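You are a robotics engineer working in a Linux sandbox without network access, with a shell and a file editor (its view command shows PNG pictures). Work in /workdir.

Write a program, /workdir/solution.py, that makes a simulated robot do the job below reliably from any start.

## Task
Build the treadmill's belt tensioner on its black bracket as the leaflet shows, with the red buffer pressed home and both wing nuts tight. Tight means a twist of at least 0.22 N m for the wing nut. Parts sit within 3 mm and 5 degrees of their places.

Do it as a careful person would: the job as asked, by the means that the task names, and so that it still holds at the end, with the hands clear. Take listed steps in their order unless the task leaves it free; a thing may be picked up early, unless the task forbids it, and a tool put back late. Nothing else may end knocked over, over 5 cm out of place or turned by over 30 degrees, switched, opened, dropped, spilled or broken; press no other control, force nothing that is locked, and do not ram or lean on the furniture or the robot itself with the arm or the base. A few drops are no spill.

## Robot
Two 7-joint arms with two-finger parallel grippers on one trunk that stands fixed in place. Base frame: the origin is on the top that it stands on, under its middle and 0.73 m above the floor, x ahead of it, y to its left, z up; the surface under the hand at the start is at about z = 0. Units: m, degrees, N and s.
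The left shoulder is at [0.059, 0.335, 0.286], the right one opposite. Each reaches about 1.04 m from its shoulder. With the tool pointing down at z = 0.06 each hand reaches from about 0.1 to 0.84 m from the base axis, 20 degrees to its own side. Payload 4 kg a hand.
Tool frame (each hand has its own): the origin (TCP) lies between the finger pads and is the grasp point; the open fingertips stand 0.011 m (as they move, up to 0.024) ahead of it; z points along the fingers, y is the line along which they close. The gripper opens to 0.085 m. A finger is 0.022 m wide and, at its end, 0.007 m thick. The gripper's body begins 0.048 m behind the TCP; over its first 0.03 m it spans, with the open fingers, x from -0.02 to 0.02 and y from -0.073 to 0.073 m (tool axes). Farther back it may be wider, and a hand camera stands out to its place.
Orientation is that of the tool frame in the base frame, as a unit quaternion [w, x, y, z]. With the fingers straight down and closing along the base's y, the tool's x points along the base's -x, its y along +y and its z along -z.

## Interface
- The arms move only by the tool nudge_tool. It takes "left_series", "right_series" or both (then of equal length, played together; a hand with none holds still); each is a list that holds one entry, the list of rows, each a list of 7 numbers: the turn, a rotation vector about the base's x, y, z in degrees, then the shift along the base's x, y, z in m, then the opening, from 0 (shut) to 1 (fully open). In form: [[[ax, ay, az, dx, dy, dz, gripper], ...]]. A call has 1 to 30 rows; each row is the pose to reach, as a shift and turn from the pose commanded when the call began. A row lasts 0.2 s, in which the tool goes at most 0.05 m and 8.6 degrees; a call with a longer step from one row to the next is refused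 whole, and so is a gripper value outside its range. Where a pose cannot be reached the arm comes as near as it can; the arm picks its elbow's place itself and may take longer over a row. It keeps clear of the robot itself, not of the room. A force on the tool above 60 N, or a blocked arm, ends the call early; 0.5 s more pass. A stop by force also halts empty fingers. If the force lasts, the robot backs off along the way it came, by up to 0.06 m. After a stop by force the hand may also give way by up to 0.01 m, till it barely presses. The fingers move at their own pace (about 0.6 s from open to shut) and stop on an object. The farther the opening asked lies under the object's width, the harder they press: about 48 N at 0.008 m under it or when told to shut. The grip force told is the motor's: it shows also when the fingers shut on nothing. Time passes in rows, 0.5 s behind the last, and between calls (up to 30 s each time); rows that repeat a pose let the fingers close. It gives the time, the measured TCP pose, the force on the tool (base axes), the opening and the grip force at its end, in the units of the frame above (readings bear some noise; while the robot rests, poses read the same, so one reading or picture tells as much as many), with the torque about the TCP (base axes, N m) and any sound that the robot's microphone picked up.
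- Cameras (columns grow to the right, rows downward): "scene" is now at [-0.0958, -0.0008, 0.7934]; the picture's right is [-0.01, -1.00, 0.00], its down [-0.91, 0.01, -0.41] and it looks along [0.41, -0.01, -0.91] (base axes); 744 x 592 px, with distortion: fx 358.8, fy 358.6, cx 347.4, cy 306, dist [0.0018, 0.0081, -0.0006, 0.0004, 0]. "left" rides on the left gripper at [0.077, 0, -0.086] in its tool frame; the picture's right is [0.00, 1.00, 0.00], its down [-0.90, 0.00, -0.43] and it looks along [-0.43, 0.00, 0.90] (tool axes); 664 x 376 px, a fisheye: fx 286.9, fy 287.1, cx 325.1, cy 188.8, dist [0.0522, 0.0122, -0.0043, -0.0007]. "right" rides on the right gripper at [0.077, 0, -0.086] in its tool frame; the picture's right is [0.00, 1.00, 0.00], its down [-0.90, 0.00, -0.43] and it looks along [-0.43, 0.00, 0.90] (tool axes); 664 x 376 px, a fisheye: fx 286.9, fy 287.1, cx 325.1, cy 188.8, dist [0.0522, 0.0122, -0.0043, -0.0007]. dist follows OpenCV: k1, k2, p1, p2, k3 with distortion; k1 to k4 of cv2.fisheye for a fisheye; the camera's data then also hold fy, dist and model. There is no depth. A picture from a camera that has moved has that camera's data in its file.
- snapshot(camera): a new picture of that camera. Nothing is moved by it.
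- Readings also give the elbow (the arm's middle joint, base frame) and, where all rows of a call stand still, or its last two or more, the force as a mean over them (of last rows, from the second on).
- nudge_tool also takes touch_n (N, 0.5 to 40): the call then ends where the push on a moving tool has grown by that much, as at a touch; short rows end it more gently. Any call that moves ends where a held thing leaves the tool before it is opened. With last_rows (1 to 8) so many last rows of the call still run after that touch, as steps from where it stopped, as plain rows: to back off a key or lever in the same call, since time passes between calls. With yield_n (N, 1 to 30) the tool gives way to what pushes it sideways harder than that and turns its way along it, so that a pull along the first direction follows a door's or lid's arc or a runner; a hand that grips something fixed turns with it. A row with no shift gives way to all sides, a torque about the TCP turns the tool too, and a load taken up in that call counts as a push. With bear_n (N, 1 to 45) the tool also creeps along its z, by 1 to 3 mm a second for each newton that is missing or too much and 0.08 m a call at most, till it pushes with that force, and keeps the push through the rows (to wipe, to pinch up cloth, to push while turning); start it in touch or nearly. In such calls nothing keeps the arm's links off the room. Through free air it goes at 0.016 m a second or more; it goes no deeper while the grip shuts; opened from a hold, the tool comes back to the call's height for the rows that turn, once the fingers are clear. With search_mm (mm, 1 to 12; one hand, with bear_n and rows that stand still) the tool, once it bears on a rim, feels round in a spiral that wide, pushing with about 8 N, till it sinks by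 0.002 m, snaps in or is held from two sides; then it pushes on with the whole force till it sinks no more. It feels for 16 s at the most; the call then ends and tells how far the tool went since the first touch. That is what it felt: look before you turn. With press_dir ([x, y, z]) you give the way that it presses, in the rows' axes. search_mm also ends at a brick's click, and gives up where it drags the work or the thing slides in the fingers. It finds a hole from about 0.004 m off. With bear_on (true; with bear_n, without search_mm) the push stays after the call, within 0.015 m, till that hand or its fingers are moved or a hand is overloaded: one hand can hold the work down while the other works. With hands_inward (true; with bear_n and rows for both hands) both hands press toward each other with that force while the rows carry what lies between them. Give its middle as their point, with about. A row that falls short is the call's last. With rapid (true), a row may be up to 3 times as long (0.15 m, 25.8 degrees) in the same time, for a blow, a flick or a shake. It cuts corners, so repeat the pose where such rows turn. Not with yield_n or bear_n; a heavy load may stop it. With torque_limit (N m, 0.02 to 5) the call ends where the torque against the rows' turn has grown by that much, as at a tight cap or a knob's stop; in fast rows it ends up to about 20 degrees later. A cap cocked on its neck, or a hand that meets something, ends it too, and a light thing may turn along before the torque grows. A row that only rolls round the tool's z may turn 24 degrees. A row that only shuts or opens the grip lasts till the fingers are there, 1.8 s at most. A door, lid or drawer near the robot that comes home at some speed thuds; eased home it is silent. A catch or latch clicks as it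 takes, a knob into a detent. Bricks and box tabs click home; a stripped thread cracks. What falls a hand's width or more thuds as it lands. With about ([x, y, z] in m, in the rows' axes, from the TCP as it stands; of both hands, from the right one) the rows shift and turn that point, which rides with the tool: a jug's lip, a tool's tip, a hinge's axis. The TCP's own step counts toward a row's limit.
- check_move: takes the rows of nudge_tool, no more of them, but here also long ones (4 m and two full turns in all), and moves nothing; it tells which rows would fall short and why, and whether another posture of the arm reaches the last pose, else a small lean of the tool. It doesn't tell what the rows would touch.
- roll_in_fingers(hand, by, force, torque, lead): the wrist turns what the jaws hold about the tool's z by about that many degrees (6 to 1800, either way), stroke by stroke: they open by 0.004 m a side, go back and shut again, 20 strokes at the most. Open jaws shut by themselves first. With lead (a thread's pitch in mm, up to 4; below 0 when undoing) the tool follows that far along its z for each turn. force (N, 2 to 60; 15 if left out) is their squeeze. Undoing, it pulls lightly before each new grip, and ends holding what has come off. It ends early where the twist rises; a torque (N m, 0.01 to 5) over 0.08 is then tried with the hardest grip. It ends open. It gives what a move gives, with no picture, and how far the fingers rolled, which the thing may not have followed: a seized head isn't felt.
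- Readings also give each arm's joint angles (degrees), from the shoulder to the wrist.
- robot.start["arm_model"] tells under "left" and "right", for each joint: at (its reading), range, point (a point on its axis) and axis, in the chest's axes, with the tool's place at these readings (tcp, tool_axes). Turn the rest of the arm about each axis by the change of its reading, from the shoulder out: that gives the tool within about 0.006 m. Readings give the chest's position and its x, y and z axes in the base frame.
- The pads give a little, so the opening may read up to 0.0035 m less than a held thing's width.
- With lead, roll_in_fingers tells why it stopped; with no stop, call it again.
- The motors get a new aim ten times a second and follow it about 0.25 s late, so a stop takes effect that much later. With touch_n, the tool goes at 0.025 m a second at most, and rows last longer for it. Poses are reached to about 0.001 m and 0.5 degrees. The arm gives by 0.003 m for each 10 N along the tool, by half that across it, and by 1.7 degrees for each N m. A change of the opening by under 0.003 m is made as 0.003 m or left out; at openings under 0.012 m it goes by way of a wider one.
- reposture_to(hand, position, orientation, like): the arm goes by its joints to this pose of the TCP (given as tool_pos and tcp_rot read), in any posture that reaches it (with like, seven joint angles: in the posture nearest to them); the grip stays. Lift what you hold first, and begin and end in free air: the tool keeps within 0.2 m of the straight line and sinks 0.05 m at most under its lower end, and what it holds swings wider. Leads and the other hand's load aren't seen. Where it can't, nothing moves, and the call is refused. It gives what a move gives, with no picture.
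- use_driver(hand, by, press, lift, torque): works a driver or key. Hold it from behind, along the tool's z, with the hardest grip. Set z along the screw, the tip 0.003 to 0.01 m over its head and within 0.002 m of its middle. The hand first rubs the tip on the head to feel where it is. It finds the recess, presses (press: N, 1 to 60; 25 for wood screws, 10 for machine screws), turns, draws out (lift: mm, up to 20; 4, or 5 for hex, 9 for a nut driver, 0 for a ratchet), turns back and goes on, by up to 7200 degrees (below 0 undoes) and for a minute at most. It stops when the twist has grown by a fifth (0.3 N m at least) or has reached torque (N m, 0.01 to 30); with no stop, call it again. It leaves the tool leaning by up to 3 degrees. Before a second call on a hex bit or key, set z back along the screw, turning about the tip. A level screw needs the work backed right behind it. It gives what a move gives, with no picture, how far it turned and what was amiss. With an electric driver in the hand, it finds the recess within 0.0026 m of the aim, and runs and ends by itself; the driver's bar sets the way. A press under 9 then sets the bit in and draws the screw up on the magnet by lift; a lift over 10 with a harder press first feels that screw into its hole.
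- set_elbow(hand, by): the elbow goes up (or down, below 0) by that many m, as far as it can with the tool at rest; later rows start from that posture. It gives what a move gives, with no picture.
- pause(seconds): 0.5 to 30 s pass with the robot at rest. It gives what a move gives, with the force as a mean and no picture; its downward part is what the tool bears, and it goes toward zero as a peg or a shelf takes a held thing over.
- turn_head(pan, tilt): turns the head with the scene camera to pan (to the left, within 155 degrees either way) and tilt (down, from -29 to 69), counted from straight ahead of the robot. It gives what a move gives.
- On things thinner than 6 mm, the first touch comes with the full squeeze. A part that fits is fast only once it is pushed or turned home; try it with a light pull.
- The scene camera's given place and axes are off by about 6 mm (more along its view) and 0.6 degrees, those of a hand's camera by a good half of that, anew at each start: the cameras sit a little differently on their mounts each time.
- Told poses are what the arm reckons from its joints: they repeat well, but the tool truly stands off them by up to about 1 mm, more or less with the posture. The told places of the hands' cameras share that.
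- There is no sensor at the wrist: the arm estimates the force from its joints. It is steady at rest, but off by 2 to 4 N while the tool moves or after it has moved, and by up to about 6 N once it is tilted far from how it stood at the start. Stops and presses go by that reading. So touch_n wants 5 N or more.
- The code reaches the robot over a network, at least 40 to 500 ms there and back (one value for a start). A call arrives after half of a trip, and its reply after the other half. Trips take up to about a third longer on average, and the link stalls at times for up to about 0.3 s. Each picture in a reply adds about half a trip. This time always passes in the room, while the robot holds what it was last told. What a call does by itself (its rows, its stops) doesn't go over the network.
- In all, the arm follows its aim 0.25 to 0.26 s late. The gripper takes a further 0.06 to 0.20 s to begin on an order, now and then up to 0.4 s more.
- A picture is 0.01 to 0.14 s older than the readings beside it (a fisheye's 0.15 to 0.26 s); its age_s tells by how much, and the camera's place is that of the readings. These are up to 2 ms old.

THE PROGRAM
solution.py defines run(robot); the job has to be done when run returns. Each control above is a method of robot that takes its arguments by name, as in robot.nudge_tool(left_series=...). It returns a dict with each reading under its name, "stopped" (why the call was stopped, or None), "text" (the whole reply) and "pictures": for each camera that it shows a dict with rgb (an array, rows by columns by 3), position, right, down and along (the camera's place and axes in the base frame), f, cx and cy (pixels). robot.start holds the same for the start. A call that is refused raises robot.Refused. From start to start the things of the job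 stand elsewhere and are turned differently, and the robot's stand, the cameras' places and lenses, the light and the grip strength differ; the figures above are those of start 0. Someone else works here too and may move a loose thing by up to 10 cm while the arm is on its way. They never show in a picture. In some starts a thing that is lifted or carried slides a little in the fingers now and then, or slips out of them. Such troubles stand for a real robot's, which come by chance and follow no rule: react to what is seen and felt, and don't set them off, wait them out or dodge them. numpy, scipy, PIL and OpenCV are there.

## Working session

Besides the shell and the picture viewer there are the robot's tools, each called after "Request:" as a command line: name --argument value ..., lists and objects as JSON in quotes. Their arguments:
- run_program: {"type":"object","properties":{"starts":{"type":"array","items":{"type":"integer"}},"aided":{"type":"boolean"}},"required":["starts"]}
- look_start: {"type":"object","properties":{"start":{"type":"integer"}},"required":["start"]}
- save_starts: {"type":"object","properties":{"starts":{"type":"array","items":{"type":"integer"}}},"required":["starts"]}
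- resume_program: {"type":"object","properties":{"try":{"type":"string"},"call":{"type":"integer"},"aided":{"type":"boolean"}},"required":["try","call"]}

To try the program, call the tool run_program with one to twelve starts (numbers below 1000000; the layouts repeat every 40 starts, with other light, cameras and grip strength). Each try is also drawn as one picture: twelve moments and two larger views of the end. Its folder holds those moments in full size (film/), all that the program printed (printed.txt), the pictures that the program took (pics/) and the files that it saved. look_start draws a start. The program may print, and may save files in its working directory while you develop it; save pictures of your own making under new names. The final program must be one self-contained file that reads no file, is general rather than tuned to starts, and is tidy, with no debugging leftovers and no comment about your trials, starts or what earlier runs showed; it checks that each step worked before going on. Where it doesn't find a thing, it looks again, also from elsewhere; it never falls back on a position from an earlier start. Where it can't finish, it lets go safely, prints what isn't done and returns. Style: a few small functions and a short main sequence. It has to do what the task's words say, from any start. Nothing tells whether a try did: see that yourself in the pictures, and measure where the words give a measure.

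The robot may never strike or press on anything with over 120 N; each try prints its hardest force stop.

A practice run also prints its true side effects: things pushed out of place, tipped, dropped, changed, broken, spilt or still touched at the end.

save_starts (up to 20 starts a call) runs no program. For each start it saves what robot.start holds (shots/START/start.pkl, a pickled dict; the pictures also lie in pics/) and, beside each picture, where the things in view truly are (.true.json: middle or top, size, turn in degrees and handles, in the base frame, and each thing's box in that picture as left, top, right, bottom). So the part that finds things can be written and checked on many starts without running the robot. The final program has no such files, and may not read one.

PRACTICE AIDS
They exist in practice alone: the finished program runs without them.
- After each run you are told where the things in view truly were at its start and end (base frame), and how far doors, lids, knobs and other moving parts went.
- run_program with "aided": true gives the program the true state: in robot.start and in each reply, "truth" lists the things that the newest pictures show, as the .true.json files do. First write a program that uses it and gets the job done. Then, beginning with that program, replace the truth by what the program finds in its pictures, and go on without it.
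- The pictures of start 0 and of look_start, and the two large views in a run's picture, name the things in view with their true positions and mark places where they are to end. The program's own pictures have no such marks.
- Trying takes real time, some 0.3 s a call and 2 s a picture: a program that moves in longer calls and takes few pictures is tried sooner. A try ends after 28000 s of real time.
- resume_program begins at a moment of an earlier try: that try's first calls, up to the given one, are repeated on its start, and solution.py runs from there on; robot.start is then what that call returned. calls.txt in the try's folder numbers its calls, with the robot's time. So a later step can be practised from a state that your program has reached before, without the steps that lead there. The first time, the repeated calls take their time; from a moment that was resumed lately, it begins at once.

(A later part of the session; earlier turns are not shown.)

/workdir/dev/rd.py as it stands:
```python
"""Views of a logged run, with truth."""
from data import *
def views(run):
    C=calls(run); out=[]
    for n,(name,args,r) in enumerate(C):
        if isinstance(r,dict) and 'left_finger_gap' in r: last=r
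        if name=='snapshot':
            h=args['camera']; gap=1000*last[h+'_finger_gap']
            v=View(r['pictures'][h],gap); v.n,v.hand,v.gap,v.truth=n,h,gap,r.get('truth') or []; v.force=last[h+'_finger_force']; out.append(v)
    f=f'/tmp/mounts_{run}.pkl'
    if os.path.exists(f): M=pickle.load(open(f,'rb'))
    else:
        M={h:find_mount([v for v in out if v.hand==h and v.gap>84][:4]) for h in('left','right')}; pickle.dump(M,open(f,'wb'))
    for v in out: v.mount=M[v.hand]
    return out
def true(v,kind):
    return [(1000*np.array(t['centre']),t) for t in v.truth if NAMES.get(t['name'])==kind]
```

```bash
cd /workdir && cat src/h_find.py src/i_plan.py
```

```text
# ---------------------------------------------------------------------------------------------- finding

BOARD_COLOUR = (0.78, 0.68, 0.5)
COLOURS = {  # lowest and highest hue, saturation and brightness
    "black": ((0, 0, 0), (360, 0.45, 0.42)), "grey": ((0, 0, 0.35), (360, 0.19, 9)),
    "red": ((345, 0.5, 0.15), (12, 1, 9)), "orange": ((12, 0.45, 0.5), (27, 1, 9)),
    "yellow": ((33, 0.6, 0.1), (60, 1, 9)), "blue": ((190, 0.45, 0.15), (230, 1, 9)),
}
LOOKS = {  # colour and radius from above, in the order in which the parts are sought
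    "arm": ("blue", 66), "guide": ("yellow", 40), "pulley": ("grey", 27), "buffer": ("red", 13),
    "bearing": ("orange", 13), "bush": ("yellow", 15), "spacer": ("yellow", 9), "washer": ("grey", 12),
    "nut": ("grey", 14),
}
RESTS = {  # the ways in which a part may lie
    "arm": [rot_x(roll) @ rot_y(pitch) for roll, pitch in ((0, 0), (0, 13), (0, -13), (20, 0), (-20, 0), (90, 0), (-90, 0))],
    "guide": [rot_y(0), rot_y(90), rot_x(90)],
    "nut": [rot_y(0), rot_y(180), rot_x(123), *(rot_x(90) @ rot_z(roll) for roll in (-18, 0, 18))],
    **{kind: [rot_y(tilt) for tilt in (0, 28, 100, 180)] for kind in ("bush", "buffer")},
    **{kind: [rot_y(tilt) for tilt in (0, 28, 90)] for kind in ("pulley", "bearing", "spacer")},
    "washer": [rot_y(0), rot_y(28)],
}
ANY_WAY = [rot_x(tilt) @ rot_z(roll) for tilt in range(15, 180, 30) for roll in range(0, 180, 30)]
ROUND = ("bush", "buffer", "pulley", "bearing", "spacer", "washer")
EITHER_WAY_UP = ("pulley", "bearing", "spacer", "washer")
LEVELS = np.array([0, 9, 17])
ON_TABLE = (20, 20, 0.01, 0.01, 0.01, 20)


class Part:
    def __init__(self, kind, T):
        self.kind, self.shape, self.pose = kind, SHAPES[kind], T

    def __iter__(self):
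        return iter((self.shape, self.pose))

    @property
    def middle(self):
        return apply(self.pose, self.shape.middle)


def turned(shape, T, turn):
    """A pose turned about the middle of its shape."""
    middle = apply(T, shape.middle)
    return pose(middle, turn) @ pose(-middle) @ T


def resting(shape, turn, level):
    """The pose, turned like this, that has its middle over the origin and its lowest point at a level."""
    T = placed(turn, -turn[:3, :3] @ shape.middle)
    return lifted(T, level - apply(T, shape.corners)[:, 2].min())


def shows_holes(T, views):
    """Above zero where the pictures show the guide's holes in the bottom face that this pose gives it."""
    spots, score = apply(T, [(0, y, 0) for y in (24, -24, 16, -16, 31, -31)]), 0
    for view in views:
        facing = dot(unit(view.eye - T[:3, 3]), -T[:3, 2])
        if facing > 0.35 and view.shows(spots).all():
            holes, inner, outer = view.colours(spots)[:, :2].sum(1).reshape(3, 2)
            score += facing * (0.87 - (holes / np.minimum(inner, outer)).mean()) / norm(view.eye - T[:3, 3])
    return score


def tidied(kind, T, views, up=UP):
    """Of the poses that look alike, the one that is the right way up if it can be, with a level y axis if round."""
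    shape = SHAPES[kind]
    flipped = turned(shape, T, 180 * T[:3, 1])
    if kind == "guide":
        return max(T, flipped, key=lambda T: shows_holes(T, views) + 1e-4 * T[:3, 2] @ up)
    T = flipped if kind in EITHER_WAY_UP and T[2, 2] < 0 else T
    return T @ rot_z(heading(T[2])) if kind in ROUND else T


def fit_lying(kind, middle, views, level=11, rests=None):
    """The pose of a part that lies about a place and a level, and how well the pictures agree with it."""
    shape = SHAPES[kind]
    guesses = [pose(middle) @ rot_z(yaw) @ resting(shape, rest, level - middle[2]) for rest in rests or RESTS[kind]
               for yaw in range(0, 1 if kind in ROUND and abs(rest[2, 2]) > 0.99 else 360, 15)]
    blur = max(1, 10 * shape.radius / norm(views[0].eye - middle))
    reach = 8 + shape.radius / 8
    T, quality = scan(shape, guesses, views, (reach, reach, 13), blur)
    T = T @ rot_z(heading(T[2])) if kind in ROUND else T
    axis = abs(T[2, :3]).argmax()
    square = refine(shape, turned(shape, T, swing(T[:3, axis] * T[2, axis], UP)), views, LEVEL, (2, 2, 1.5, 1.5))
    if agreement(shape, square, views) > quality - 0.04:
        T = square
    if kind == "nut" and abs(T[2, 2]) < 0.25:
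        T = turned(shape, T, swing(T[:3, 2], T[:3, 2] * (1, 1, 0)))
    drop = min(LEVELS - apply(T, shape.corners)[:, 2].min(), key=abs)
    if abs(drop) < 3:
        T = refine(shape, lifted(T, drop), views, ON_TABLE, (3, 2, 2))
    return T, quality


def fit_held(part, views, squeeze):
    """Where a part sits in the hand: about where it was taken, unless the pictures clearly show that it has slid."""
    views = [view.from_hand() for view in views]
    shape = Group([(part.shape, np.diag([1, squeeze if part.kind == "buffer" else 1, 1, 1]) @ part.grip)], part.grip)
    firm = refine(shape, part.grip, views, (1.5, 0.3, 0.4, 0.7, 1, 0.7))
    fits = [(firm, agreement(shape, firm, views))]
    for angles, doubt in (([0], 0.19), (range(-40, 41, 4), 0.26)):
        guesses = [pose((0, 0, 18), (0, angle, 0)) @ pose((0, 0, -18)) @ part.grip for angle in angles]
        slid, quality = scan(shape, guesses, views, (10, 1, 10), 1, (4, 0.5, 4, 2, 5, 2))
        fits.append((slid, quality - doubt))
    trace("held", part.kind, *(x for T, q in fits for x in (inv(part.grip) @ T, q)), grip=part.grip, squeeze=squeeze)
    return max(fits, key=lambda fit: fit[1])[0]


class Overview:
    """Pictures from above, laid onto planes over the table to look for patches of colour."""

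    def __init__(self, views, misses_of):
        self.views, self.misses_of = views, misses_of
        self.places = np.moveaxis(np.mgrid[5:22:8, -50:560:2, -640:640:2], 0, -1)[..., [1, 2, 0]]
        self.pixels = [np.float32(view.project(self.places)) for view in views]
        self.area = self.places[0, ..., 0] < 440
        self.weights = [self.worth(view, self.places[1]) for view in views]

    @staticmethod
    def worth(view, places):
        return (330 / norm(places - view.eye)) ** 4

    def best_views(self, place, things):
        views = [view.among(things) for view in self.views]
        around = place + 15 * np.vstack([np.eye(3), -np.eye(3)[:2], np.zeros(3)])
        return sorted(views, key=lambda view: -self.worth(view, place) * view.shows(around).mean() ** 2)[:3]

    def patches(self, colour, radius, things):
        """The places that look most like a patch of this colour and size, best first."""
        low, high = np.array(COLOURS[colour])
        found, total = 0, 0.15
        for view, pixels, weight in zip(self.views, self.pixels, self.weights):
            hsv, free = cv2.cvtColor(view.rgb * view.balance, cv2.COLOR_RGB2HSV), view.among(things).unblocked()
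            match = ((hsv[..., 0] - low[0]) % 360 <= (high[0] - low[0] - 1e-3) % 360) & (hsv >= low)[..., 1:].all(-1) & (hsv <= high)[..., 1:].all(-1)
            both = np.float32(np.dstack([match * free, free]))
            match, free = np.moveaxis([cv2.remap(both, plane, None, cv2.INTER_LINEAR) for plane in pixels], -1, 0)
            found, total = found + weight * match, total + weight * free
        off = 2 * norm(np.moveaxis(np.mgrid[-45:46, -45:46], 0, -1))
        inner, outer = off <= radius, (off > radius + 6) & (off < radius + 20)
        scores = np.array([cv2.filter2D(plane, -1, inner / inner.sum() - outer / outer.sum()) for plane in self.area * found / total])
        least = max(0.04, 0.3 * scores.max())
        while scores.max() > least:
            place = self.places[np.unravel_index(scores.argmax(), scores.shape)]
            yield place, scores.max()
            scores[:, norm((self.places[0] - place)[..., :2]) < 1.3 * radius + 4] = 0

    def find_board(self):
        """The pose of the board, which has the bracket at its origin."""
        whole, fits = Shape(SHAPES["bracket"].solids + PLATE.solids + BOARD.solids[:1], spacing=4), []
        for place, _ in islice(self.patches("black", 66, [(TRUNK, np.eye(4))]), 3):
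            guesses = [pose((*place[:2], 17)) @ rot_z(yaw) @ pose(-PLATE.middle * (1, 1, 0)) for yaw in range(0, 360, 5)]
            fits.append(scan(whole, guesses, self.best_views(place, []), (48, 48, 0), 3, ON_TABLE))
        if not fits or max(quality for _, quality in fits) < 0.4:
            raise Trouble("the bracket is not to be seen")
        return refine(BOARD, max(fits, key=lambda fit: fit[1])[0], self.views, ON_TABLE)

    def keep_to(self, board):
        """Limits the search to the board's surroundings, and balances the pictures by its colour."""
        wood = apply(board, list(product(range(-250, 370, 15), range(70, 235, 15), [-8])))
        for view in self.views:
            alike = [other for other in self.views if other.mount is view.mount and other.shows(wood).any()]
            view.balance = np.float32(BOARD_COLOUR / np.median(np.vstack(
                [other.colours(wood[other.shows(wood)]) for other in alike]), 0))
        area = Shape([box(-430, 105, -400, 244, -99, 99), box(105, 540, -400, 296, -99, 99)])
        self.area = area.distance(apply(inv(board), self.places[0])) < 0

    def find(self, kind, count, things, least):
        """Up to so many parts of a kind that the pictures show at least this well."""
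        fits = []
        for place, score in islice(self.patches(*LOOKS[kind], things), count + 2 if count else 0):
            T, quality = fit_lying(kind, place, self.best_views(place, things))
            if quality > least:
                part = Part(kind, tidied(kind, T, self.views))
                fits.append((quality * score ** 0.2 * 0.85 ** self.misses_of(part), part))
        return [part for _, part in sorted(fits, key=lambda fit: -fit[0])[:count]]

    def find_parts(self, kinds, things, plate):
        """The parts of these kinds among the things that are known. The lettered plate is searched last."""
        parts = []
        for kind in sorted(set(kinds), key=list(LOOKS).index):
            is_grey = LOOKS[kind][0] == "grey"
            found = self.find(kind, kinds.count(kind), things + parts + [plate] * is_grey, 0.5)
            parts += found + self.find(kind, is_grey * (kinds.count(kind) - len(found)), things + parts + found, 0.63)
        return parts
# --------------------------------------------------------------------------------------------- planning

Step = namedtuple("Step", "kind base x z entry straddle")
STEPS = [  # where each part sits on its base, how far above that it engages, and the opening that presses it
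    Step("bush", "bracket", 0, 0, 20, 13), Step("buffer", "bracket", 50, 0, 21, 0), Step("arm", "bracket", 0, 8, 14, 22),
    Step("washer", "bracket", 0, 22, 21, 13), Step("nut", "bracket", 0, 26, 17, None),
    Step("spacer", "arm", 95, 12, 40, 13), Step("bearing", "arm", 95, 24, 29.7, 14), Step("pulley", "arm", 95, 24, 9, 34),
    Step("bearing", "arm", 95, 43, 14, 14), Step("washer", "arm", 95, 52, 22, 13), Step("nut", "arm", 95, 56, 18, None),
    Step("guide", "bracket", 138, 0, 25, 0),
]
HUB, PITCH, TWIST = 10, 1.25, 0.42

Faces = namedtuple("Faces", "width low high tips headings places cost", defaults=(range(0, 360, 15), [np.eye(4)], 0))
WING_TIPS = Faces(39, 11, 18, 6.5, (90, 270), cost=30)
NUT_ENDS = Faces(19, -3, 3, -7, (0, 180), [pose((0, 0, 9.5), (90, 0, 0))], cost=60)
FACES = {  # where a part can be held: how wide it is between which heights, and how far down the fingertips go
    "bush": [Faces(18, 8, 22, 9), Faces(30, 0, 8, 1)], "buffer": [Faces(16, 8, 23, 9), Faces(26, 0, 8, 1)],
    "washer": [Faces(25, 0, 4, 0.5)], "spacer": [Faces(18, 0, 12, 1.5)], "bearing": [Faces(30, 0, 9, 5)],
    "pulley": [Faces(55, 0, 28, 0.5)],
    "arm": [Faces(36, 0, 12, 1.5, (0, 180), [pose((x, 0, 0)) for x in (-5, 5, 15, 25, 40, 55, 70, 105)])],
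    "nut": [Faces(16, 0, HUB, 2, (0, 180)), WING_TIPS, NUT_ENDS],
    "guide": [Faces(72, 32, 62, 37, (0, 180)), Faces(72, 0, 30, 5, (0, 180)), Faces(18, 32, 62, 37, (90, 270)),
              Faces(62, -9, 9, -8, (0, 180), [pose((0, y, 31)) @ SIDEWAYS for y in (-18, 0, 18)], cost=40)],
}
Hold = namedtuple("Hold", "cost grip width")
Goals = namedtuple("Goals", "poses costs lean on_seat")


def covered(faces, poses):
    """How long a stretch of the faces lies between the pads, for poses of the faces in the tool frame."""
    lines = list(product((-1, 1), (-1.4, 0, 1.4), np.linspace(faces.low, faces.high, 9)))
    points = apply(poses, [(x, side * faces.width / 2, z) for side, x, z in lines])
    behind = fingertip(faces.width) - points[..., 2]
    inside = (abs(points[..., 0]) < 10.7) & (behind > 0.2) & (behind > abs(points[..., 0]) - 8.5) & (behind < 36)
    return inside.reshape(-1, 2, 27).mean(2).min(1) * (faces.high - faces.low)


def holds_on(faces, part, hand, relief):
    """The ways of taking a part by some faces; the fingers go as far down as their surroundings allow."""
    middle = (faces.low + faces.high) / 2
    frames = chain(part.pose, faces.places, [rot_z(a) for a in faces.headings])
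    roll = wrap(2 * heading(frames[0, 2])) / 2 if faces is WING_TIPS and abs(part.pose[2, 2]) < 0.7 else 0
    ways = chain(pose((0, 0, middle), (0, 0, np.clip(roll, -22, 22))), [rot_y(a) for a in range(0, 360, 10)],
                 [pose((x, 0, middle - faces.tips - fingertip(faces.width))) for x in (0, -3.5, 3.5, -7, 7)])
    tools, frames = chain(frames, ways), np.repeat(frames, len(ways), 0)
    steepest = 6 if faces is WING_TIPS and part.pose[2, 2] < 0.7 else 22 if faces is NUT_ENDS else 62
    keep = (lean_of(tools) < steepest) & np.isfinite(hand.strain(tools))
    tools, frames = tools[keep], frames[keep]
    upward = UP - tools[:, :3, 1] * tools[:, 2:3, 1]
    for most in (2, 2, 2, 2, 4, 8):
        lack = np.clip(0.4 - relief.room(tools, closing_fingers(faces.width), 2), 0, most)
        tools[:, :3, 3] += lack[:, None] * upward / upward[:, 2:]
    rests = inv(tools) @ frames
    stretch = covered(faces, rests)
    costs = (40 / np.clip(stretch, 0.1, 14) + 0.4 * abs(apply(rests, (0, 0, middle))[:, 0]) + faces.cost
             + 0.1 * norm(apply(tools, (0, 0, 18)) - part.middle) + hand.strain(tools) + hand.strain(lifted(tools, 90)))
    keep = (stretch > 2) & np.isfinite(costs)
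    costs = costs[keep] + relief.crowding(tools[keep], faces.width)
    return [Hold(cost, inv(tool) @ part.pose, faces.width) for cost, tool in zip(costs, tools[keep]) if cost < np.inf]


def seat_goals(step, seat, lean):
    """The poses in which a part may be let go on its seat."""
    yaws = {"arm": [0], "guide": [0, 180]}.get(step.kind, range(0, 360, 15))
    drops = [drop + (step.entry - HUB) * (step.kind == "nut") for drop in (0, 2, 4.5, 8, 12)]
    drops = [drop for drop in drops if drop < step.entry - 3.5]
    poses = chain([lifted(seat, drop) for drop in drops], [rot_z(yaw) for yaw in yaws])
    return Goals(poses, 2.0 * np.repeat(drops, len(yaws)), lean, True)


def upright_turns(part):
    """The ways in which a part may be set down so that it stands; a small one that lay may drop the last bit."""
    righting = swing(part.pose[:3, 2], UP)
    tilts = (0, 14, 27, 35) if norm(righting) > 45 and part.kind != "guide" else (0,)
    yaws = [rot_z(yaw) for yaw in range(0, 360, 30)]
    return chain(yaws, [pose(turn=righting - tilt * unit(righting)) for tilt in tilts], part.pose)


def lying_turns(part):
    """The ways in which a part may be laid on its side, so that a hand can stand it up from there."""
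    sides = {"arm": [rot_x(90)], "nut": [rot_x(90), rot_x(123), rot_x(150)]}.get(part.kind, [rot_y(90)])
    sides = [part.pose] if abs(part.pose[2, 2]) < 0.3 else sides
    return [rot_z(way - heading(side[:3, 2])) @ side for side in sides for way in (60, 90, 120, -60, -90, -120)]


def board_goals(part, turns, board, fitters, relief):
    """The poses, turned in one of these ways, in which a part may be laid on the board for a hand that can fit it."""
    spots = apply(board, list(product(range(-230, 350, 20), range(-50, 210, 20), [-8])))
    shifts = [pose(spot) for spot in spots]
    strains = np.min([hand.strain(chain(shifts, upright_tool(0, 0, 25))) for hand in fitters], 0)
    goals = []
    for turn in turns:
        poses = chain(shifts, resting(part.shape, turn, 0))
        corners = apply(inv(board) @ poses, part.shape.corners[::5]) * (1, 1, 0)
        is_free = (BOARD.solids[0].distance(corners - 12 * UP) < 0).all(1) & (relief.room(poses, part.shape.points, 14) > -0.5)
        costs = (strains + norm(spots - apply(board, FREE_MIDDLE)) / 15 + (angle_between(turn[:3, 2], UP) / 5.5) ** 2
                 + 15 * (relief.room(poses, part.shape.points, 30) < -0.5) + np.where(is_free, 0, np.inf))
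        goals += [(poses[k], costs[k]) for k in np.argsort(costs)[:150] if costs[k] < np.inf]
    return Goals(np.array([T for T, _ in goals]), np.array([cost for _, cost in goals]), 66, False)


def best_goals(hand, hold, goals, relief, slack=0):
    """The best few of the goals for a part that is held in this way, with their costs."""
    tools = goals.poses @ inv(hold.grip)
    costs = goals.costs + hand.strain(tools) + hand.strain(lifted(tools, 80))
    if goals.on_seat:
        costs += 1.5 * np.maximum(norm((apply(tools, (0, 0, 18)) - goals.poses[:, :3, 3])[:, :2]) - 16, 0)
    best = np.argsort(costs)
    best = best[np.isfinite(costs[best]) & (lean_of(tools[best]) < goals.lean)]
    best = best[relief.room(tools[best], hull(hold.width)[1][::5], 7) > 3][:120]
    costs = costs[best] + relief.crowding(lifted(tools[best], slack), hold.width)
    return [(costs[k], goals.poses[best[k]]) for k in np.argsort(costs)[:4] if costs[k] < np.inf]


def ranked_plans(hands, holds, goals, relief):
    """The cheapest ways of taking a part to one of the goals, as (cost, hand, hold, goal)."""
    plans = []
    for hand, extra in hands.items() if len(goals.poses) else ():
        leans = [np.degrees(np.arccos(min((goals.poses[:, 2, :3] @ -hold.grip[2, :3]).max(), 1))) for hold in holds[hand]]
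        order = np.argsort([hold.cost + 2 * (lean / 12) ** 2 for hold, lean in zip(holds[hand], leans)])
        found = ((holds[hand][k], cost, goal) for k in [k for k in order if leans[k] < goals.lean][:250]
                 for cost, goal in best_goals(hand, holds[hand][k], goals, relief)[:1])
        plans += [(extra + hold.cost + cost, hand, hold, goal) for hold, cost, goal in islice(found, 25)]
    return sorted(plans, key=lambda plan: plan[0])


def shoves(hand, part, board, relief):
    """Yields ways of pushing a part to a freer place with the shut fingers, as (cost, hand, first pose, last pose)."""
    for way, turn, lean, length in product(range(0, 360, 20), (90, -90), (0, 20, -20), (25, 45)):
        frame = pose(part.middle) @ rot_z(way)
        ahead, aside, _ = apply(inv(frame) @ part.pose, part.shape.points).T
        steps = [pose(share * length * frame[:3, 0]) for share in np.linspace(0, 1, 8)]
        behind = pose((ahead[abs(aside) < 16].min() - 12, 0, 0), (lean, 0, 0))
        tools = chain(steps, frame @ behind @ upright_tool(0, 0, fingertip(0), turn))
        drop = relief.room(tools, hull(0)[0], 2).min() - 1.5
        tools, places = lifted(tools, -drop), chain(steps[2:], part.pose)
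        floors = relief.room(places, part.shape.points, 0)
        if drop > 0 and floors.min() > -1.5 and floors[-1] < 3 and relief.room(tools, hull(0)[1], 14).min() > 3:
            crowded = sum(relief.room(places[-1], part.shape.points, margin) < -1.5 for margin in (4, 7, 14, 30))
            remote = norm(places[-1, :3, 3] - apply(board, FREE_MIDDLE))
            yield hand.strain(tools).max() + 15 * crowded + 0.7 * remote + length / 3, hand, tools[0], tools[-1]


def sights(hand, part, relief):
    """Pairs of poses from which a hand can have a close look at a part, best first."""
    leans = [rot_x(0)] + [rot_z(a) @ rot_x(lean) @ rot_z(-a) for lean in (18, 36) for a in range(0, 360, 45)]
    tools = chain(pose(part.middle), leans, [rot_z(yaw) @ DOWN for yaw in range(0, 360, 30)],
                  [pose((-50, 0, -distance)) for distance in (100, 130, 170)])
    pairs = tools[:, None] @ [pose((0, side * (50 + 0.4 * part.shape.radius), 0)) for side in (-1, 1)]
    costs = hand.strain(pairs).mean(1) + norm(tools[:, :3, 3] - part.middle) / 8
    if part.kind == "guide":  # one of its end faces has to show, to tell where its holes are
        costs += 300 * np.maximum(0.65 - abs(unit(apply(pairs, MOUNT[:3, 3]) - part.middle) @ part.pose[:3, 2]).max(1), 0)
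    return [pairs[k] for k in np.argsort(costs) if costs[k] < np.inf and relief.is_well_clear(pairs[k], hand.points()).all()]
```

```bash
cd /workdir && cat src/j_table.py src/k_take.py src/l_place.py
```

```text
# ------------------------------------------------------------------------------------------------ table

SURVEY = [(370, 450, 0), (370, 120, 0), (210, 120, 15), (240, 520, 15)]


class Missing(Trouble):
    """A part is not where it was thought to be."""


class Job:
    """What is known of the table, and the two hands that work on it."""

    def __init__(self, robot):
        self.hands = [Hand(robot, "right"), Hand(robot, "left")]
        self.ground, self.board = Relief([(TRUNK, np.eye(4))]), None
        self.loose, self.fitted, self.misses, self.surveys = [], [], [], 0

    def things(self, but=None):
        return [part for part in self.fitted + self.loose if part is not but]

    def steps_left(self):
        return STEPS[len(self.fitted[1:]):]

    def relief(self, but=None):
        return Relief(self.things(but), self.ground)

    def base(self, step):
        return next(part for part in self.fitted if part.kind == step.base)

    def seat(self, step):
        return self.base(step).pose @ pose((step.x, 0, step.z))

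    def misses_of(self, part):
        """How often a part was not found, or not caught, at the place where this one lies."""
        return sum(kind == part.kind and norm(place - part.middle) < 15 for kind, place in self.misses)

    def park(self, hand):
        if not np.allclose(hand.aim, hand.rest) and (hand.is_twisted() or not hand.travel(hand.rest, self.relief())):
            hand.straighten()

    def use(self, hand):
        """Makes room for a hand, and sees to it that its arm is in the usual posture."""
        for other in self.hands:
            if other is not hand:
                self.park(other)
        if hand.is_twisted():
            hand.straighten()

    def sweep(self, hand):
        """Pictures of one hand's side of the table, from other places than the last time."""
        self.use(hand)
        hand.opening, shift = OPEN, [(0, 0, 0), (-30, -50, 0), (-15, 60, 0)][self.surveys % 3]
        poses = [upright_tool(x, hand.side * y, 275) @ rot_y(-lean) for x, y, lean in np.add(SURVEY, shift)]
        views = [hand.look() for T in poses if hand.travel(T, self.relief())]
        hand.mount = find_mount(views) if hand.mount is MOUNT else hand.mount
        for view in views:
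            view.mount = hand.mount
        return views

    def survey(self):
        """Looks over the table for the parts that are still needed."""
        overview = Overview([view for hand in self.hands for view in self.sweep(hand)], self.misses_of)
        self.surveys += 1
        if self.board is None:
            self.board = overview.find_board()
            self.ground = Relief([(shape, self.board) for shape in (BOARD, PLATE, BEHIND)], self.ground)
            self.fitted = [Part("bracket", self.board)]
        overview.keep_to(self.board)
        kinds = [step.kind for step in self.steps_left()]
        self.loose = overview.find_parts(kinds, [(TRUNK, np.eye(4)), *self.fitted], (PLATE, self.board))
        trace("survey", self.board, *(f"{p.kind} {np.round(p.middle)}" for p in self.loose))

    def goal_sets(self, part, step, seat_too=True):
        """Yields where a part may go next, the best kind of place first."""
        seat, relief = self.seat(step), self.relief(but=part)
        above = chain(pose(seat[:3, 3]), [upright_tool(0, 0, 25, yaw) for yaw in (120, 180, 240)])
        fitters = [hand for hand in self.hands if hand.strain(above).min() < np.inf] or self.hands
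        if seat_too:
            yield seat_goals(step, seat, 16)
        yield board_goals(part, upright_turns(part), self.board, fitters, relief)
        if seat_too and part.kind not in ("buffer", "arm", "guide"):
            yield seat_goals(step, seat, 56)
        yield board_goals(part, lying_turns(part), self.board, fitters, relief)

    def plans(self, part, step, favourite):
        """Yields ways of bringing a part nearer to its seat, best first."""
        relief = self.relief()
        is_level = np.ptp(self.ground.heights[self.ground.cells(apply(part.pose, part.shape.corners))]) < 1
        usable = [faces for faces in FACES[part.kind] if is_level or faces is not WING_TIPS]
        holds = {hand: [hold for faces in usable for hold in holds_on(faces, part, hand, relief)] for hand in self.hands}
        hands = {hand: 0 if hand is favourite else 8 for hand in self.hands}
        for goals in self.goal_sets(part, step):
            yield from ranked_plans(hands, holds, goals, self.relief(but=part))[:18:3]

    def approach(self, options, part):
        """Brings an empty hand to the first of some (hand, poses) that it can go through."""
        relief = self.relief(but=part)
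        for hand, (first, *then) in options:
            self.use(hand)
            if norm(turn_of(first @ inv(hand.aim))) < 25 and norm((first - hand.aim)[:2, 3]) < 25:
                if not hand.move(first, step=10, rest=1):
                    return hand, then
            elif hand.travel(first, relief, then):
                return hand, then
        raise Trouble(f"the {part.kind} cannot be reached on its seat")
# --------------------------------------------------------------------------------------- taking parts up

def inspect(job, hand, part):
    """Has a close look at a loose part, to know just how it lies. Tells whether the hand got there."""
    job.use(hand)
    hand.opening, relief = OPEN, job.relief()
    for first, second in sights(hand, part, relief)[:12:2]:
        if hand.travel(first, relief, [second]):
            views = [hand.look()]
            hand.move(second, rest=2)
            views = [view.among(job.things(but=part)) for view in (*views, hand.look())]
            level = max(11, apply(part.pose, part.shape.corners)[:, 2].min() - 6)
            T, quality = fit_lying(part.kind, part.middle, views, level)
            if quality < 0.62:
                T, quality = max((T, quality), fit_lying(part.kind, part.middle, views, level, ANY_WAY), key=lambda fit: fit[1])
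            trace("inspect", hand.name, part.kind, part.pose, T, quality)
            if quality < (0.58 if job.misses_of(part) < 2 else 0.4):
                raise Missing(f"the {part.kind} is no longer where it was")
            part.pose = tidied(part.kind, T, views, part.pose[:3, 2])
            return True
    return False


def shove(job, part):
    """Pushes a part a little way with the shut fingers, to where there is more room for taking it."""
    relief = job.relief(but=part)
    part.pose = lifted(part.pose, -relief.room([part.pose], part.shape.points, 0)[0])
    ways = [way for hand in job.hands for way in shoves(hand, part, job.board, relief) if way[0] < np.inf]
    for _, hand, first, last in sorted(ways, key=lambda way: way[0])[:12:2]:
        job.use(hand)
        hand.opening = 0
        if hand.travel(lifted(first, 2 * part.shape.radius), job.relief(), [first, last]):
            trace("shove", hand.name, first, last)
            if not hand.move(first, step=4, touch_n=9):
                hand.move(last, step=4, touch_n=12)
            way = (hand.aim - first)[:3, 3] * (1, 1, 0)
            part.pose = pose(way - 4 * unit(way)) @ part.pose
            back = pose(-3 * unit(way)) @ hand.aim
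            hand.move(back, lifted(back, 2 * part.shape.radius), step=10)
            return


def grip(job, hand, part, hold):
    """Looks once more from just above a part, takes it and lifts it."""
    views = [hand.look().among(job.things(but=part))]
    T = refine(part.shape, part.pose, views, (2, 2, 0.01, 0.01, 0.01, 2))
    trace("before grip", (T - part.pose)[:3, 3], agreement(part.shape, T, views))
    if agreement(part.shape, T, views) < 0.4:
        raise Missing(f"the {part.kind} is no longer where it was")
    part.pose, tool = T, T @ inv(hold.grip)
    hand.move(placed(tool, (*tool[:2, 3], hand.aim[2, 3])))
    hand.move(lifted(tool, -2.2 if hold.width == WING_TIPS.width else -0.5), step=4, touch_n=9)
    trace("down", (hand.pose - tool)[:3, 3], hand.force)
    if hand.height_over(tool) < 2:
        hand.move(opening=hold.width - (5 if part.kind == "buffer" else 9), rest=2)
        hand.heard = ""
        trace("grip", hand.gap, hand.force, hand.is_holding, (hand.pose - tool)[:3, 3])
        part.grip = inv(lifted(tool, hand.height_over(tool))) @ part.pose
        if hand.is_holding and -6 < hand.gap - hold.width < 3 and not hand.move(lifted(hand.aim, 25), step=10):
            hand.load = apply(part.grip, part.shape.points)
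            return
    hand.let_go(hold.width)
    raise Trouble(f"the fingers did not get hold of the {part.kind}")


def pick_up(job, part, step, favourite):
    """Takes a part in the best way that can be carried through. Gives the hand and its hold, if there is one."""
    for cost, hand, hold, goal in job.plans(part, step, favourite):
        job.use(hand)
        hand.opening = min(hold.width + PLAY, OPEN)
        tool = part.pose @ inv(hold.grip)
        onward = next(hand.routes(tool, goal @ inv(hold.grip), job.relief(but=part)), None)
        clear = apply(part.pose, part.shape.corners)[:, 2].max() - apply(tool, hull(hold.width)[0])[:, 2].min()
        if onward and hand.travel(lifted(tool, clear + 8), job.relief(), [tool, *onward]):
            trace("plan", hand.name, cost, hold.width, "lean", lean_of(tool), "then", lean_of(goal @ inv(hold.grip)), goal)
            grip(job, hand, part, hold)
            return hand, hold
    return None


def fetch(job, step):
    """Finds a part for a step and takes it up; one that gives trouble is pushed elsewhere for the next try."""
    parts = [part for part in job.loose if part.kind == step.kind]
    if not parts:
        raise Missing(f"no {step.kind} is to be seen")
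    part = min(parts, key=lambda part: (job.misses_of(part), norm(part.middle - job.seat(step)[:3, 3])))
    active = max(job.hands, key=lambda hand: norm((hand.aim - hand.rest)[:3, 3]))
    likely = [hand for _, hand, _, _ in islice(job.plans(part, step, active), 1)]
    try:
        looker = next((hand for hand in likely + job.hands if inspect(job, hand, part)), None)
        taken = job.misses_of(part) % 3 < 2 and pick_up(job, part, step, looker)
    except Trouble:
        job.misses.append((part.kind, part.middle))
        raise
    if not taken:
        job.misses.append((part.kind, part.middle))
        shove(job, part)
        raise Trouble(f"the {step.kind} could not be taken as it lay")
    return part, *taken
# ------------------------------------------------------------------------------------------ placing parts

PECKS = [np.zeros(2)] + [apply(rot_z(angle), (radius, 0, 0))[:2]
                         for radius, step in ((0.9, 60), (1.8, 30), (2.7, 20)) for angle in range(0, 360, step)]


def locate(job, step, views, held):
    """Finds just where the base of a step stands now, with the round parts on it. Gives how it has moved."""
    base = job.base(step)
    members = [base] + [part for done, part in zip(STEPS, job.fitted[1:]) if done.base == step.base and done.kind in ROUND]
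    group = Group(members + [(PLATE, base.pose)] * (base.kind == "bracket"), base.pose)
    views = [view.among(part for part in job.things(but=held) if part not in members) for view in views]
    T = refine(group, base.pose, views, (3, 3, 0.3, 0.01, 0.01, 1.5), (7, 5, 4, 3, 2, 2, 1.5, 1.5))
    trace("base", inv(base.pose) @ T, agreement(group, T, views))
    moved = T @ inv(base.pose)
    for part in members:
        part.pose = moved @ part.pose
    return moved


def hover(job, hand, part, hold, goal, step):
    """Brings a held part over a goal, and looks how it is held and where its seat is. Gives the goal as seen."""
    relief, views = job.relief(but=part), []
    tool = goal @ inv(part.grip)
    over = lifted(tool, 26 - relief.room([goal], part.shape.points, 2)[0])
    for shift in ((0, 50, 0), (-50, 0, 0), (0, -50, 0)) if step else ():
        if hand.travel(lifted(pose(tool[:3, :3] @ shift * (1, 1, 0)) @ over, 25), relief, [over, tool]):
            views.append(hand.look())
    if not hand.travel(over, relief, [tool]):
        return None
    views.append(hand.look())
    if not hand.is_holding:
        raise Missing(f"the {part.kind} has slipped out of the fingers")
    part.grip = fit_held(part, views[-2:], hand.gap / hold.width)
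    hand.load = apply(part.grip, part.shape.points)
    if step:
        goal = locate(job, step, [view.among([(part.shape, view.tool @ part.grip)]) for view in views], part) @ goal
    return goal


def insert(hand, part, tool, engaged):
    """Lowers a held part onto its pin, and feels round till the hand gets below a height. Tells whether it did."""
    hand.move(lifted(tool, (hand.aim - tool)[2, 3] - 21), step=10, rest=1)
    for shift in PECKS:
        target = pose((*shift, -1)) @ tool
        if shift.any():
            hand.move(lifted(target, (hand.aim - target)[2, 3] + 2.5), rest=1)
        hand.move(target, step=2, touch_n=7)
        if part.kind == "arm" and 0 < hand.pose[2, 3] - engaged < 1.8:
            hand.move(target, step=1.5, touch_n=19)
        trace("peck", shift, (hand.pose - tool)[:3, 3], hand.force, hand.gap, engaged - tool[2, 3])
        if hand.pose[2, 3] < engaged:
            part.pose = hand.pose @ part.grip
            if hand.height_over(tool) > 2 and part.kind != "nut":
                hand.move(lifted(target, max(hand.height_over(tool) - 13, -8)), step=1.5, touch_n=26)
                trace("push", (hand.pose - tool)[:3, 3], hand.force, hand.gap)
            return True
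    hand.move(lifted(hand.aim, 10), step=10)
    return False


def lay_down(hand, part, tool):
    hand.move(lifted(tool, 5), step=10, rest=1)
    hand.move(lifted(tool, 0.5), step=1.5, touch_n=6)
    trace("laid", (hand.pose - tool)[:3, 3], hand.force)
    part.pose = hand.pose @ part.grip


def bring_over(job, hand, part, hold, step, seat_too):
    """Brings a held part over the best goal that the hand can get to. Gives that goal, and the set it is from."""
    relief = job.relief(but=part)
    for goals in job.goal_sets(part, step, seat_too):
        for _, goal in best_goals(hand, hold._replace(grip=part.grip), goals, relief, slack=2.2):
            goal = hover(job, hand, part, hold, goal, step if goals.on_seat else None)
            if goal is not None:
                return goal, goals
    raise Trouble(f"there is nowhere to put the {part.kind}")


def deliver(job, hand, part, hold, step):
    """Puts a held part on its pin, or else on the board, to be taken anew. Tells whether it is on its pin."""
    for attempt in range(6):
        goal, goals = bring_over(job, hand, part, hold, step, seat_too=attempt < 3)
        tool = goal @ inv(part.grip)
        is_crowded = job.relief(but=part).crowding(lifted(tool, 3.5)[None], hold.width)[0] == np.inf
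        if is_crowded or lean_of(tool) > goals.lean + 5:
            continue
        engaged = (tool + job.seat(step) - goal)[2, 3] + step.entry - 2.5
        if not goals.on_seat:
            lay_down(hand, part, tool)
        elif not insert(hand, part, tool, engaged):
            continue
        hand.let_go(hold.width, 12 if part.kind == "arm" else 16 + 2 * part.shape.middle[2])
        return goals.on_seat
    raise Trouble(f"the {part.kind} does not go where it should")
```

```bash
cd /workdir && cat src/m_fasten.py src/n_main.py dev/t_log.py dev/t_dev.py dev/smoke.py
```

```text
# ------------------------------------------------------------------------------------ pressing and turning

STIFFNESS, HARDEST = 3.3, 51


def press_poses(job, last, part, step, turn):
    """Ways (hand, poses) of setting the fingertips on a part at its seat, on both sides of its pin; best first."""
    seat, relief = job.seat(step), job.relief(but=part)
    top = 12 if part.kind == "arm" else 2 * part.shape.middle[2]
    yaws = lean_and_yaw(last.aim)[1] + np.arange(0, 360, 15)
    tools = chain(pose(seat[:3, 3]), [upright_tool(0, 0, top + fingertip(step.straddle), yaw) for yaw in yaws])
    crowded = relief.room(tools, hull(step.straddle)[1], 7) < 3
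    options = []
    for hand in job.hands:
        detours = abs(angle_between(tools[:, :3, 0], last.aim[:3, 0]) - turn) / 2 if hand is last else 60
        costs = 100 * crowded + hand.strain(tools) + detours
        options += [(costs[k], hand, tools[k]) for k in np.argsort(costs)[:3] if costs[k] < np.inf]
    above = max(part.pose[2, 3] - seat[2, 3], 0) + 12
    return [(hand, (lifted(T, above), T)) for _, hand, T in sorted(options, key=lambda option: option[0])]


def bear_down(hand, tool, is_home):
    """Pushes ever harder, till a part is at home or gives way no more. Gives the height that is left over a pose."""
    high = hand.height_over(tool)
    for _ in range(25):
        trace("press", hand.force[2], high, hand.force, hand.gap, hand.heard)
        if is_home(high):
            break
        hand.move(lifted(hand.aim, -min((HARDEST - hand.force[2]) / STIFFNESS, 5)), step=2, rest=1)
        gain, high = high - hand.height_over(tool), hand.height_over(tool)
        if gain < 0.25 and hand.force[2] > HARDEST - 4:
            break
    return high


def press(job, last, part, step, again):
    """Presses a part home, as told by the height of the fingertips, or by the snap of the buffer."""
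    def has_snapped():
        return part.kind == "buffer" and "snap" in last.heard + hand.heard

    def is_home(high):
        return has_snapped() or high < (-1.2 if part.kind == "buffer" else 0.9) and (part.kind != "arm" or hand.force[2] > 15)

    hand, (tool,) = job.approach(press_poses(job, last, part, step, 90 * again), part)
    hand.move(opening=step.straddle, rest=1)
    if hand.gap > step.straddle + 4:
        part.pose = lifted(part.pose, 15)
        hand.let_go(hand.gap, 15)
        raise Trouble(f"the {part.kind} sits too high on its pin")
    hand.move(lifted(tool, -4), step=2, touch_n=9)
    if again:
        hand.move(*[pose((*shift, hand.height_over(tool) - 4)) @ tool for shift in PECKS[18::-1]], step=1)
    high = bear_down(hand, tool, is_home)
    hand.move(lifted(tool, high + 3), step=3)
    hand.let_go(step.straddle, 8)
    if high < (-1.2 if part.kind == "buffer" else -2.5) and not has_snapped():
        raise Missing(f"the {part.kind} is not on its pin")
    part.pose = lifted(job.seat(step), high * (high > 2.4))
    if high > 2.4 and not has_snapped():
        raise Trouble(f"the {part.kind} sticks on its pin")


def stroke_poses(job, last, nut, seat):
    """Ways (hand, poses) of turning a wing nut by half a turn, best first."""
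    relief, options = job.relief(but=nut), []
    for hand, off in product(job.hands, (0, -22, 22, -44, 44)):
        yaw = heading(seat[:3, 3] - hand.shoulder) + 270 + off
        tools = chain(upright_tool(*seat[:3, 3] + (2 + fingertip(16)) * UP, yaw), [rot_z(a) for a in range(0, 181, 30)])
        cost = hand.strain(tools).mean() + 20 * (hand is not last) + 100 * (relief.room(tools, hull(48)[1], 14).min() < 0)
        options.append((cost, hand, (lifted(tools[3], 30), *tools[::3])))
    return [(hand, poses) for cost, hand, poses in sorted(options, key=lambda option: option[0]) if cost < np.inf]


def find_wings(job, hand, nut, start):
    """Looks from above which way the wings of a nut on its thread point."""
    hand.move(lifted(start @ rot_z(90), 30), opening=48, rest=2)
    guesses = [nut.pose @ rot_z(yaw) for yaw in range(0, 180, 10)]
    views = [hand.look().among(job.things(but=nut))]
    T, quality = scan(nut.shape, guesses, views, (2, 2, 0), 1, (1.5, 1.5, 0.5, 0.5, 0.5, 20))
    trace("nut", inv(nut.pose) @ T, quality)
    if quality > 0.45:
        nut.pose = placed(rot_z(heading(T[:3, 0])), nut.pose[:3, 3])


def screw(hand, start, angle, height):
    """Turns a wing nut by its hub, half a turn at a stroke, till it has withstood the twist twice running.

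    Gives whether it has, and how high it still stands by the turns that were made.
    """
    def at(angle, height):
        return lifted(start @ rot_z(angle), max(height, -0.5))

    hand.move(at(angle, 30))
    hand.move(at(angle, height), step=4, touch_n=9)
    stops = 0
    for _ in range(22):
        hand.move(opening=0, rest=2)
        if abs(hand.gap - 16) > 3.5:
            break
        goals = [at(a, height - 0.7 - (a - angle) / 360 * PITCH) for a in np.linspace(angle, 180, 3)[1:]]
        stopped = hand.move(*goals, torque_limit=TWIST)
        turned_by = (lean_and_yaw(start)[1] - lean_and_yaw(hand.aim)[1] - angle + 90) % 360 - 90
        trace("stroke", angle, turned_by, hand.gap, hand.force, hand.torque, (hand.pose - start)[:3, 3], height, str(stopped)[:60], hand.heard)
        stops = 0 if not stopped else stops + 1 if turned_by < 30 else 1
        angle, height = angle + turned_by, height - turned_by / 360 * PITCH
        if stops == 2:
            break
        hand.move(opening=48, rest=2)
        if angle > 160:
            angle -= 180
            hand.move(at(angle + 90, height), at(angle, height))
    return stops == 2, height


def tighten(job, last, nut, step, again):
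    """Screws a wing nut down till it is tight, and checks by the count of turns that it has come to its seat."""
    seat = job.seat(step)
    height = np.clip(nut.pose[2, 3] - seat[2, 3], 0, step.entry - HUB)
    nut.pose = placed(nut.pose, lifted(seat, height)[:3, 3]) @ rot_z(60 * again)
    hand, (start, *_) = job.approach(stroke_poses(job, last, nut, seat), nut)
    find_wings(job, hand, nut, start)
    is_tight, height = screw(hand, start, (lean_and_yaw(start)[1] - heading(nut.pose[:3, 0]) + 20) % 180 - 20, height)
    is_gone = hand.gap < 11
    hand.let_go(48 - PLAY)
    if is_gone:
        raise Missing("the wing nut is not on its thread")
    nut.pose = placed(nut.pose, lifted(seat, max(height, 0))[:3, 3])
    find_wings(job, hand, nut, start)
    if not is_tight or height > 2.5:
        raise Trouble("the wing nut is not tight on its seat")


def fasten(job, hand, part, step):
    """Presses or screws a part home, which is on its pin and is never pulled off again. Tells whether it is home."""
    for attempt in range(4):
        try:
            (tighten if step.kind == "nut" else press)(job, hand, part, step, again=attempt > 0)
        except Missing:
            raise
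        except Trouble as trouble:
            print(f"{step.kind}: {trouble}")
        else:
            job.loose.remove(part)
            job.fitted.append(part)
            trace("FITTED", step.kind)
            return True
    return False
# ------------------------------------------------------------------------------------------ the assembly

def install(job, step):
    """Does one step of the leaflet, with further tries where something goes wrong. Tells whether it is done."""
    is_lost = False
    for _ in range(12):
        try:
            if is_lost or job.board is None:
                job.survey()
            is_lost = False
            part, hand, hold = fetch(job, step)
            if deliver(job, hand, part, hold, step):
                return fasten(job, hand, part, step)
        except Trouble as trouble:
            print(f"{step.kind}: {trouble}")
            is_lost = isinstance(trouble, Missing) or any(len(hand.load) for hand in job.hands)
            for hand in job.hands:
                hand.set_down()
    return False


def run(robot):
    job = Job(robot)
    try:
        for hand in job.hands:
            hand.straighten()
        for step in STEPS:
            if not install(job, step):
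                break
        for hand in job.hands:
            job.park(hand)
    except Trouble as trouble:
        print(trouble)
    if job.steps_left():
        print("Not done:", ", ".join(step.kind for step in job.steps_left()))
import pickle, time, os
np.set_printoptions(suppress=True, precision=2, linewidth=170)
class Logged:
    """Development only: records every call and reply."""
    def __init__(self, robot):
        self.robot, self.start, self.Refused = robot, robot.start, robot.Refused
        self.file = open('calls.pkl', 'wb'); self.truth = {}; self.n = 0; self.clock = 0
        self.note('start', {}, dict(robot.start))
    def note(self, name, args, reply):
        pickle.dump((name, args, reply), self.file); self.file.flush()
        if isinstance(reply, dict):
            self.clock = reply.get('clock', self.clock)
            for t in reply.get('truth') or []:
                self.truth[(t['name'], round(t['centre'][0], 2), round(t['centre'][1], 2))] = t
    def __getattr__(self, name):
        def call(**args):
            self.n += 1
            try: reply = getattr(self.robot, name)(**args)
            except self.Refused as e:
                print('REFUSED', name, e); self.note(name, args, str(e)); raise
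            self.note(name, args, dict(reply))
            if name == 'check_move' and 'short' in reply['text']: print('   check:', reply['text'][:150].replace('\n', ' '))
            if reply.get('stopped') and 'as much as was asked' not in reply['stopped']: print('   STOP', self.n, name, reply['stopped'][:200])
            return reply
        return call
ROBOT = None
def short(x):
    if isinstance(x, np.ndarray) and x.shape == (4, 4):
        return '<' + short(x[:3, 3]) + ' ' + short(turn_of(x)) + '>'
    if isinstance(x, np.ndarray): return ','.join(f'{v:.1f}' for v in x)
    return f'{x:.2f}' if isinstance(x, (float, np.floating)) else str(x)
TRACE = open('trace.txt', 'w')
TRACES = open('trace.pkl', 'wb')
def trace(*args, **more):
    pickle.dump((ROBOT.n, [a if isinstance(a, (str, float, int, np.ndarray, np.floating)) else str(a) for a in args], more), TRACES); TRACES.flush()
    print(f'{ROBOT.n} {ROBOT.clock:.0f}s', *map(short, args), file=TRACE, flush=True)
import builtins, traceback
SAID = []
def print(*args, **kw):
    if kw: return builtins.print(*args, **kw)
    trace('!', *args)
    if not str(args[0]).startswith('  ') and SAID.count(args) < 2: builtins.print(ROBOT.n, *args)
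    SAID.append(args)
plain_run = run
def run(robot):
    global ROBOT
    ROBOT = Logged(robot); t0 = time.time()
    try: plain_run(ROBOT)
    except Exception as e: print('CRASH', repr(e)); traceback.print_exc(file=TRACE)
    finally: trace('end real', time.time() - t0, 'cpu', time.process_time())

plain_fetch = fetch
def fetch(job, step):
    trace('fetch', step.kind, board=job.board, loose=[(p.kind, p.pose) for p in job.loose], fitted=[(p.kind, p.pose) for p in job.fitted])
    return plain_fetch(job, step)
"""Runs solution.py against a crude stand-in robot with vision stubbed out, to catch slips in the code."""
import sys, os, pickle, numpy as np
sys.path.insert(0, '/workdir/dev'); os.makedirs('/tmp/smoke', exist_ok=True); os.chdir('/tmp/smoke')
from tools import calls, Rotation
import e5
S = {'__name__': 'solution'}; exec(compile(open('/workdir/solution.py').read(), 'solution.py', 'exec'), S)
pose, inv = S['pose'], np.linalg.inv
run = '014_start' + (sys.argv[1] if len(sys.argv) > 1 else '63'); ref = e5.setup(run); C = calls(run)
pic = next(c[2]['pictures']['right'] for c in C if c[0] == 'snapshot' and c[1]['camera'] == 'right')
class Fake:
    class Refused(Exception): pass
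    def __init__(self):
        self.start = C[0][2]; self.r = dict(self.start); self.strokes = 0
        self.T = {h: pose(np.multiply(self.r[h + '_tool_pos'], 1000), Rotation.from_quat(np.roll(self.r[h + '_tcp_rot'], -1)).as_rotvec(degrees=True)) for h in ('left', 'right')}
    def reply(self, stopped=None):
        for h, T in self.T.items():
            self.r[h + '_tool_pos'] = T[:3, 3] / 1000; self.r[h + '_tcp_rot'] = np.roll(Rotation.from_matrix(T[:3, :3]).as_quat(), 1)
        return dict(self.r, stopped=stopped, text='', heard='snap')
    def nudge_tool(self, touch_n=None, torque_limit=None, **series):
        (key, (rows,)), = series.items(); h = key[:-7]; rows = np.array(rows); assert 1 <= len(rows) <= 30 and (0 <= rows[:, 6]).all() and (rows[:, 6] <= 1).all()
        full = np.vstack([np.zeros(7), rows]); assert np.linalg.norm(np.diff(full[:, 3:6], axis=0), axis=1).max() <= .05
        R = Rotation.from_rotvec(full[:, :3], degrees=True); assert np.degrees((R[1:] * R[:-1].inv()).magnitude()).max() <= 8.6
        row, stopped, o = rows[-1], None, rows[-1][6] * 85.3
        if torque_limit:
            self.strokes += 1
            if self.strokes % 13 in (12, 0): row, stopped = rows[0], 'torque'
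        if touch_n and sys._getframe(1).f_code.co_name != 'x' and any(f.name.startswith('press') for f in __import__('traceback').extract_stack()): row = row + [0, 0, 0, 0, 0, 0.004, 0]; stopped = 'line'
        if any(f.name == 'bear_down' for f in __import__('traceback').extract_stack()): row = row * [0, 0, 0, 0, 0, 0, 1]; stopped = 'x'
        self.T[h] = S['placed'](pose(turn=row[:3]) @ self.T[h], self.T[h][:3, 3] + 1000 * row[3:6])
        was = 1000 * self.r[h + '_finger_gap']
        if o < was - 9.5 or o > was: self.r[h + '_finger_gap'] = (16 if o == 0 and (was > 40 or abs(was - 16) < .01) and any(f.name == "screw" for f in __import__("traceback").extract_stack()) else o + 6 if o < was and any(f.name == 'grip' for f in __import__('traceback').extract_stack()) else o) / 1000; self.r[h + '_finger_force'] = 30 * (o < was)
        return self.reply(stopped)
    def check_move(self, **k): return {'text': ''}
    def reposture_to(self, hand, position, orientation, like):
        self.T[hand] = pose(np.multiply(position, 1000), Rotation.from_quat(np.roll(orientation, -1)).as_rotvec(degrees=True)); return self.reply()
    def snapshot(self, camera):
        M = self.T[camera] @ S['MOUNT']
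        return dict(self.reply(), pictures={camera: dict(pic, position=M[:3, 3] / 1000, right=M[:3, 0], down=M[:3, 1], along=M[:3, 2])})
real = dict(S); Job = S['Job']; JOB = []
init = Job.__init__
def remember(self, robot): init(self, robot); JOB.append(self)
Job.__init__ = remember
def refine(shape, start, views, *a, **k): real['refine'](shape, start, views, *a[:1], widths=(2,)); return start
S['refine'] = refine; S['agreement'] = lambda *a: (real['agreement'](*a), 0.8)[1]; S['find_mount'] = lambda v: S['MOUNT'].copy()
S['scan'] = lambda shape, guesses, *a, **k: (guesses[0], 0.7)
def fit_lying(kind, middle, views, **k):
    T = min((p for p in JOB[0].loose if p.kind == kind), key=lambda p: np.linalg.norm(p.middle - middle)).pose
    return (pose((*T[:2, 3], 9), S['swing'](T[:3, 2], S['UP'])) @ S['placed'](T, (0, 0, 0)) if kind in ('nut', 'spacer') and .8 < T[2, 2] < .92 else T), 0.8
S['fit_lying'] = fit_lying; S['shows_holes'] = lambda T, v: 0
S['Overview'].find_board = lambda self: ref.board; S['Overview'].keep_to = lambda self, b: None
S['Overview'].find_parts = lambda self, *a: JOB[0].loose or [S['Part'](p.kind, p.pose) for p in ref.loose]
S['run'](Fake()); print('fitted', len(JOB[0].fitted) - 1)
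if os.path.exists('trace.txt'): os.system('grep -A30 Traceback trace.txt | tail -8')
```

```bash
cd /workdir && cat dev/e38.py && export OMP_NUM_THREADS=1 && dev/py smoke.py 63 2>&1 | tail -5 && dev/py smoke.py 77 2>&1 | tail -5; ls runs | tail -15; df -h /workdir | tail -1; nproc
```

```text
"""Refits an inspection of a logged run, and plans from there."""
from rd import *
from st import state
for a in sys.argv[1:]:
    run,n=a.split(':'); n=int(n); V=views(run); job,step,part=state(run,n)
    t=next(t for c,t,m in calls(run,'trace') if c==n and t[0]=='inspect'); part.pose=t[3]
    vs=[v.among(job.things(but=part)) for v in V if n-3<v.n<=n]; tr=min(true(vs[0],part.kind),key=lambda t:norm(t[0]-part.middle))
    level = max(11, apply(part.pose, part.shape.corners)[:, 2].min() - 6); print(a,'true',tr[0],tr[1]['tilt'],tr[1]['yaw'])
    for rests in (None,ANY_WAY):
        t0=time.time(); T,q=fit_lying(part.kind,part.middle,vs,level,rests); print('  ',apply(T,part.shape.middle),show(T)[20:],round(q,2),round(time.time()-t0))
    part.pose=T
    print('  ',[(round(c),h.name[0],x.width,round(lean_of(T@inv(x.grip))),round(lean_of(g@inv(x.grip))),round(angle_between(g[:3,2],UP))) for c,h,x,g in islice(job.plans(part,step,None),4)])
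    relief=job.relief(but=part); part.pose=lifted(part.pose,-relief.room([part.pose],part.shape.points,0)[0])
    W=sorted([w for h in job.hands for w in shoves(h,part,job.board,relief)],key=lambda w:w[0]); print('  shoves',len(W),[(round(w[0]),w[2][:3,3].round(),w[3][:3,3].round()) for w in W[:1]])
                 ~~~~~~~~~^^^^^^^^^^^^^^^^^^^^^^^^^^^^^^^^^^^^^^
TypeError: fit_lying() takes 3 positional arguments but 4 were given
35 0s end real 2.03 cpu 3.18
35 CRASH TypeError('fit_lying() takes 3 positional arguments but 4 were given')
fitted 0
                 ~~~~~~~~~^^^^^^^^^^^^^^^^^^^^^^^^^^^^^^^^^^^^^^
TypeError: fit_lying() takes 3 positional arguments but 4 were given
37 0s end real 2.44 cpu 3.56
37 CRASH TypeError('fit_lying() takes 3 positional arguments but 4 were given')
fitted 0
020_start90
020_start94
020_start97
021_start121
021_start123
021_start124
021_start125
021_start126
021_start127
021_start128
021_start129
021_start132
021_start133
021_start135
021_start136
/dev/vda        252G  7.2G   74G   9% /
1
```

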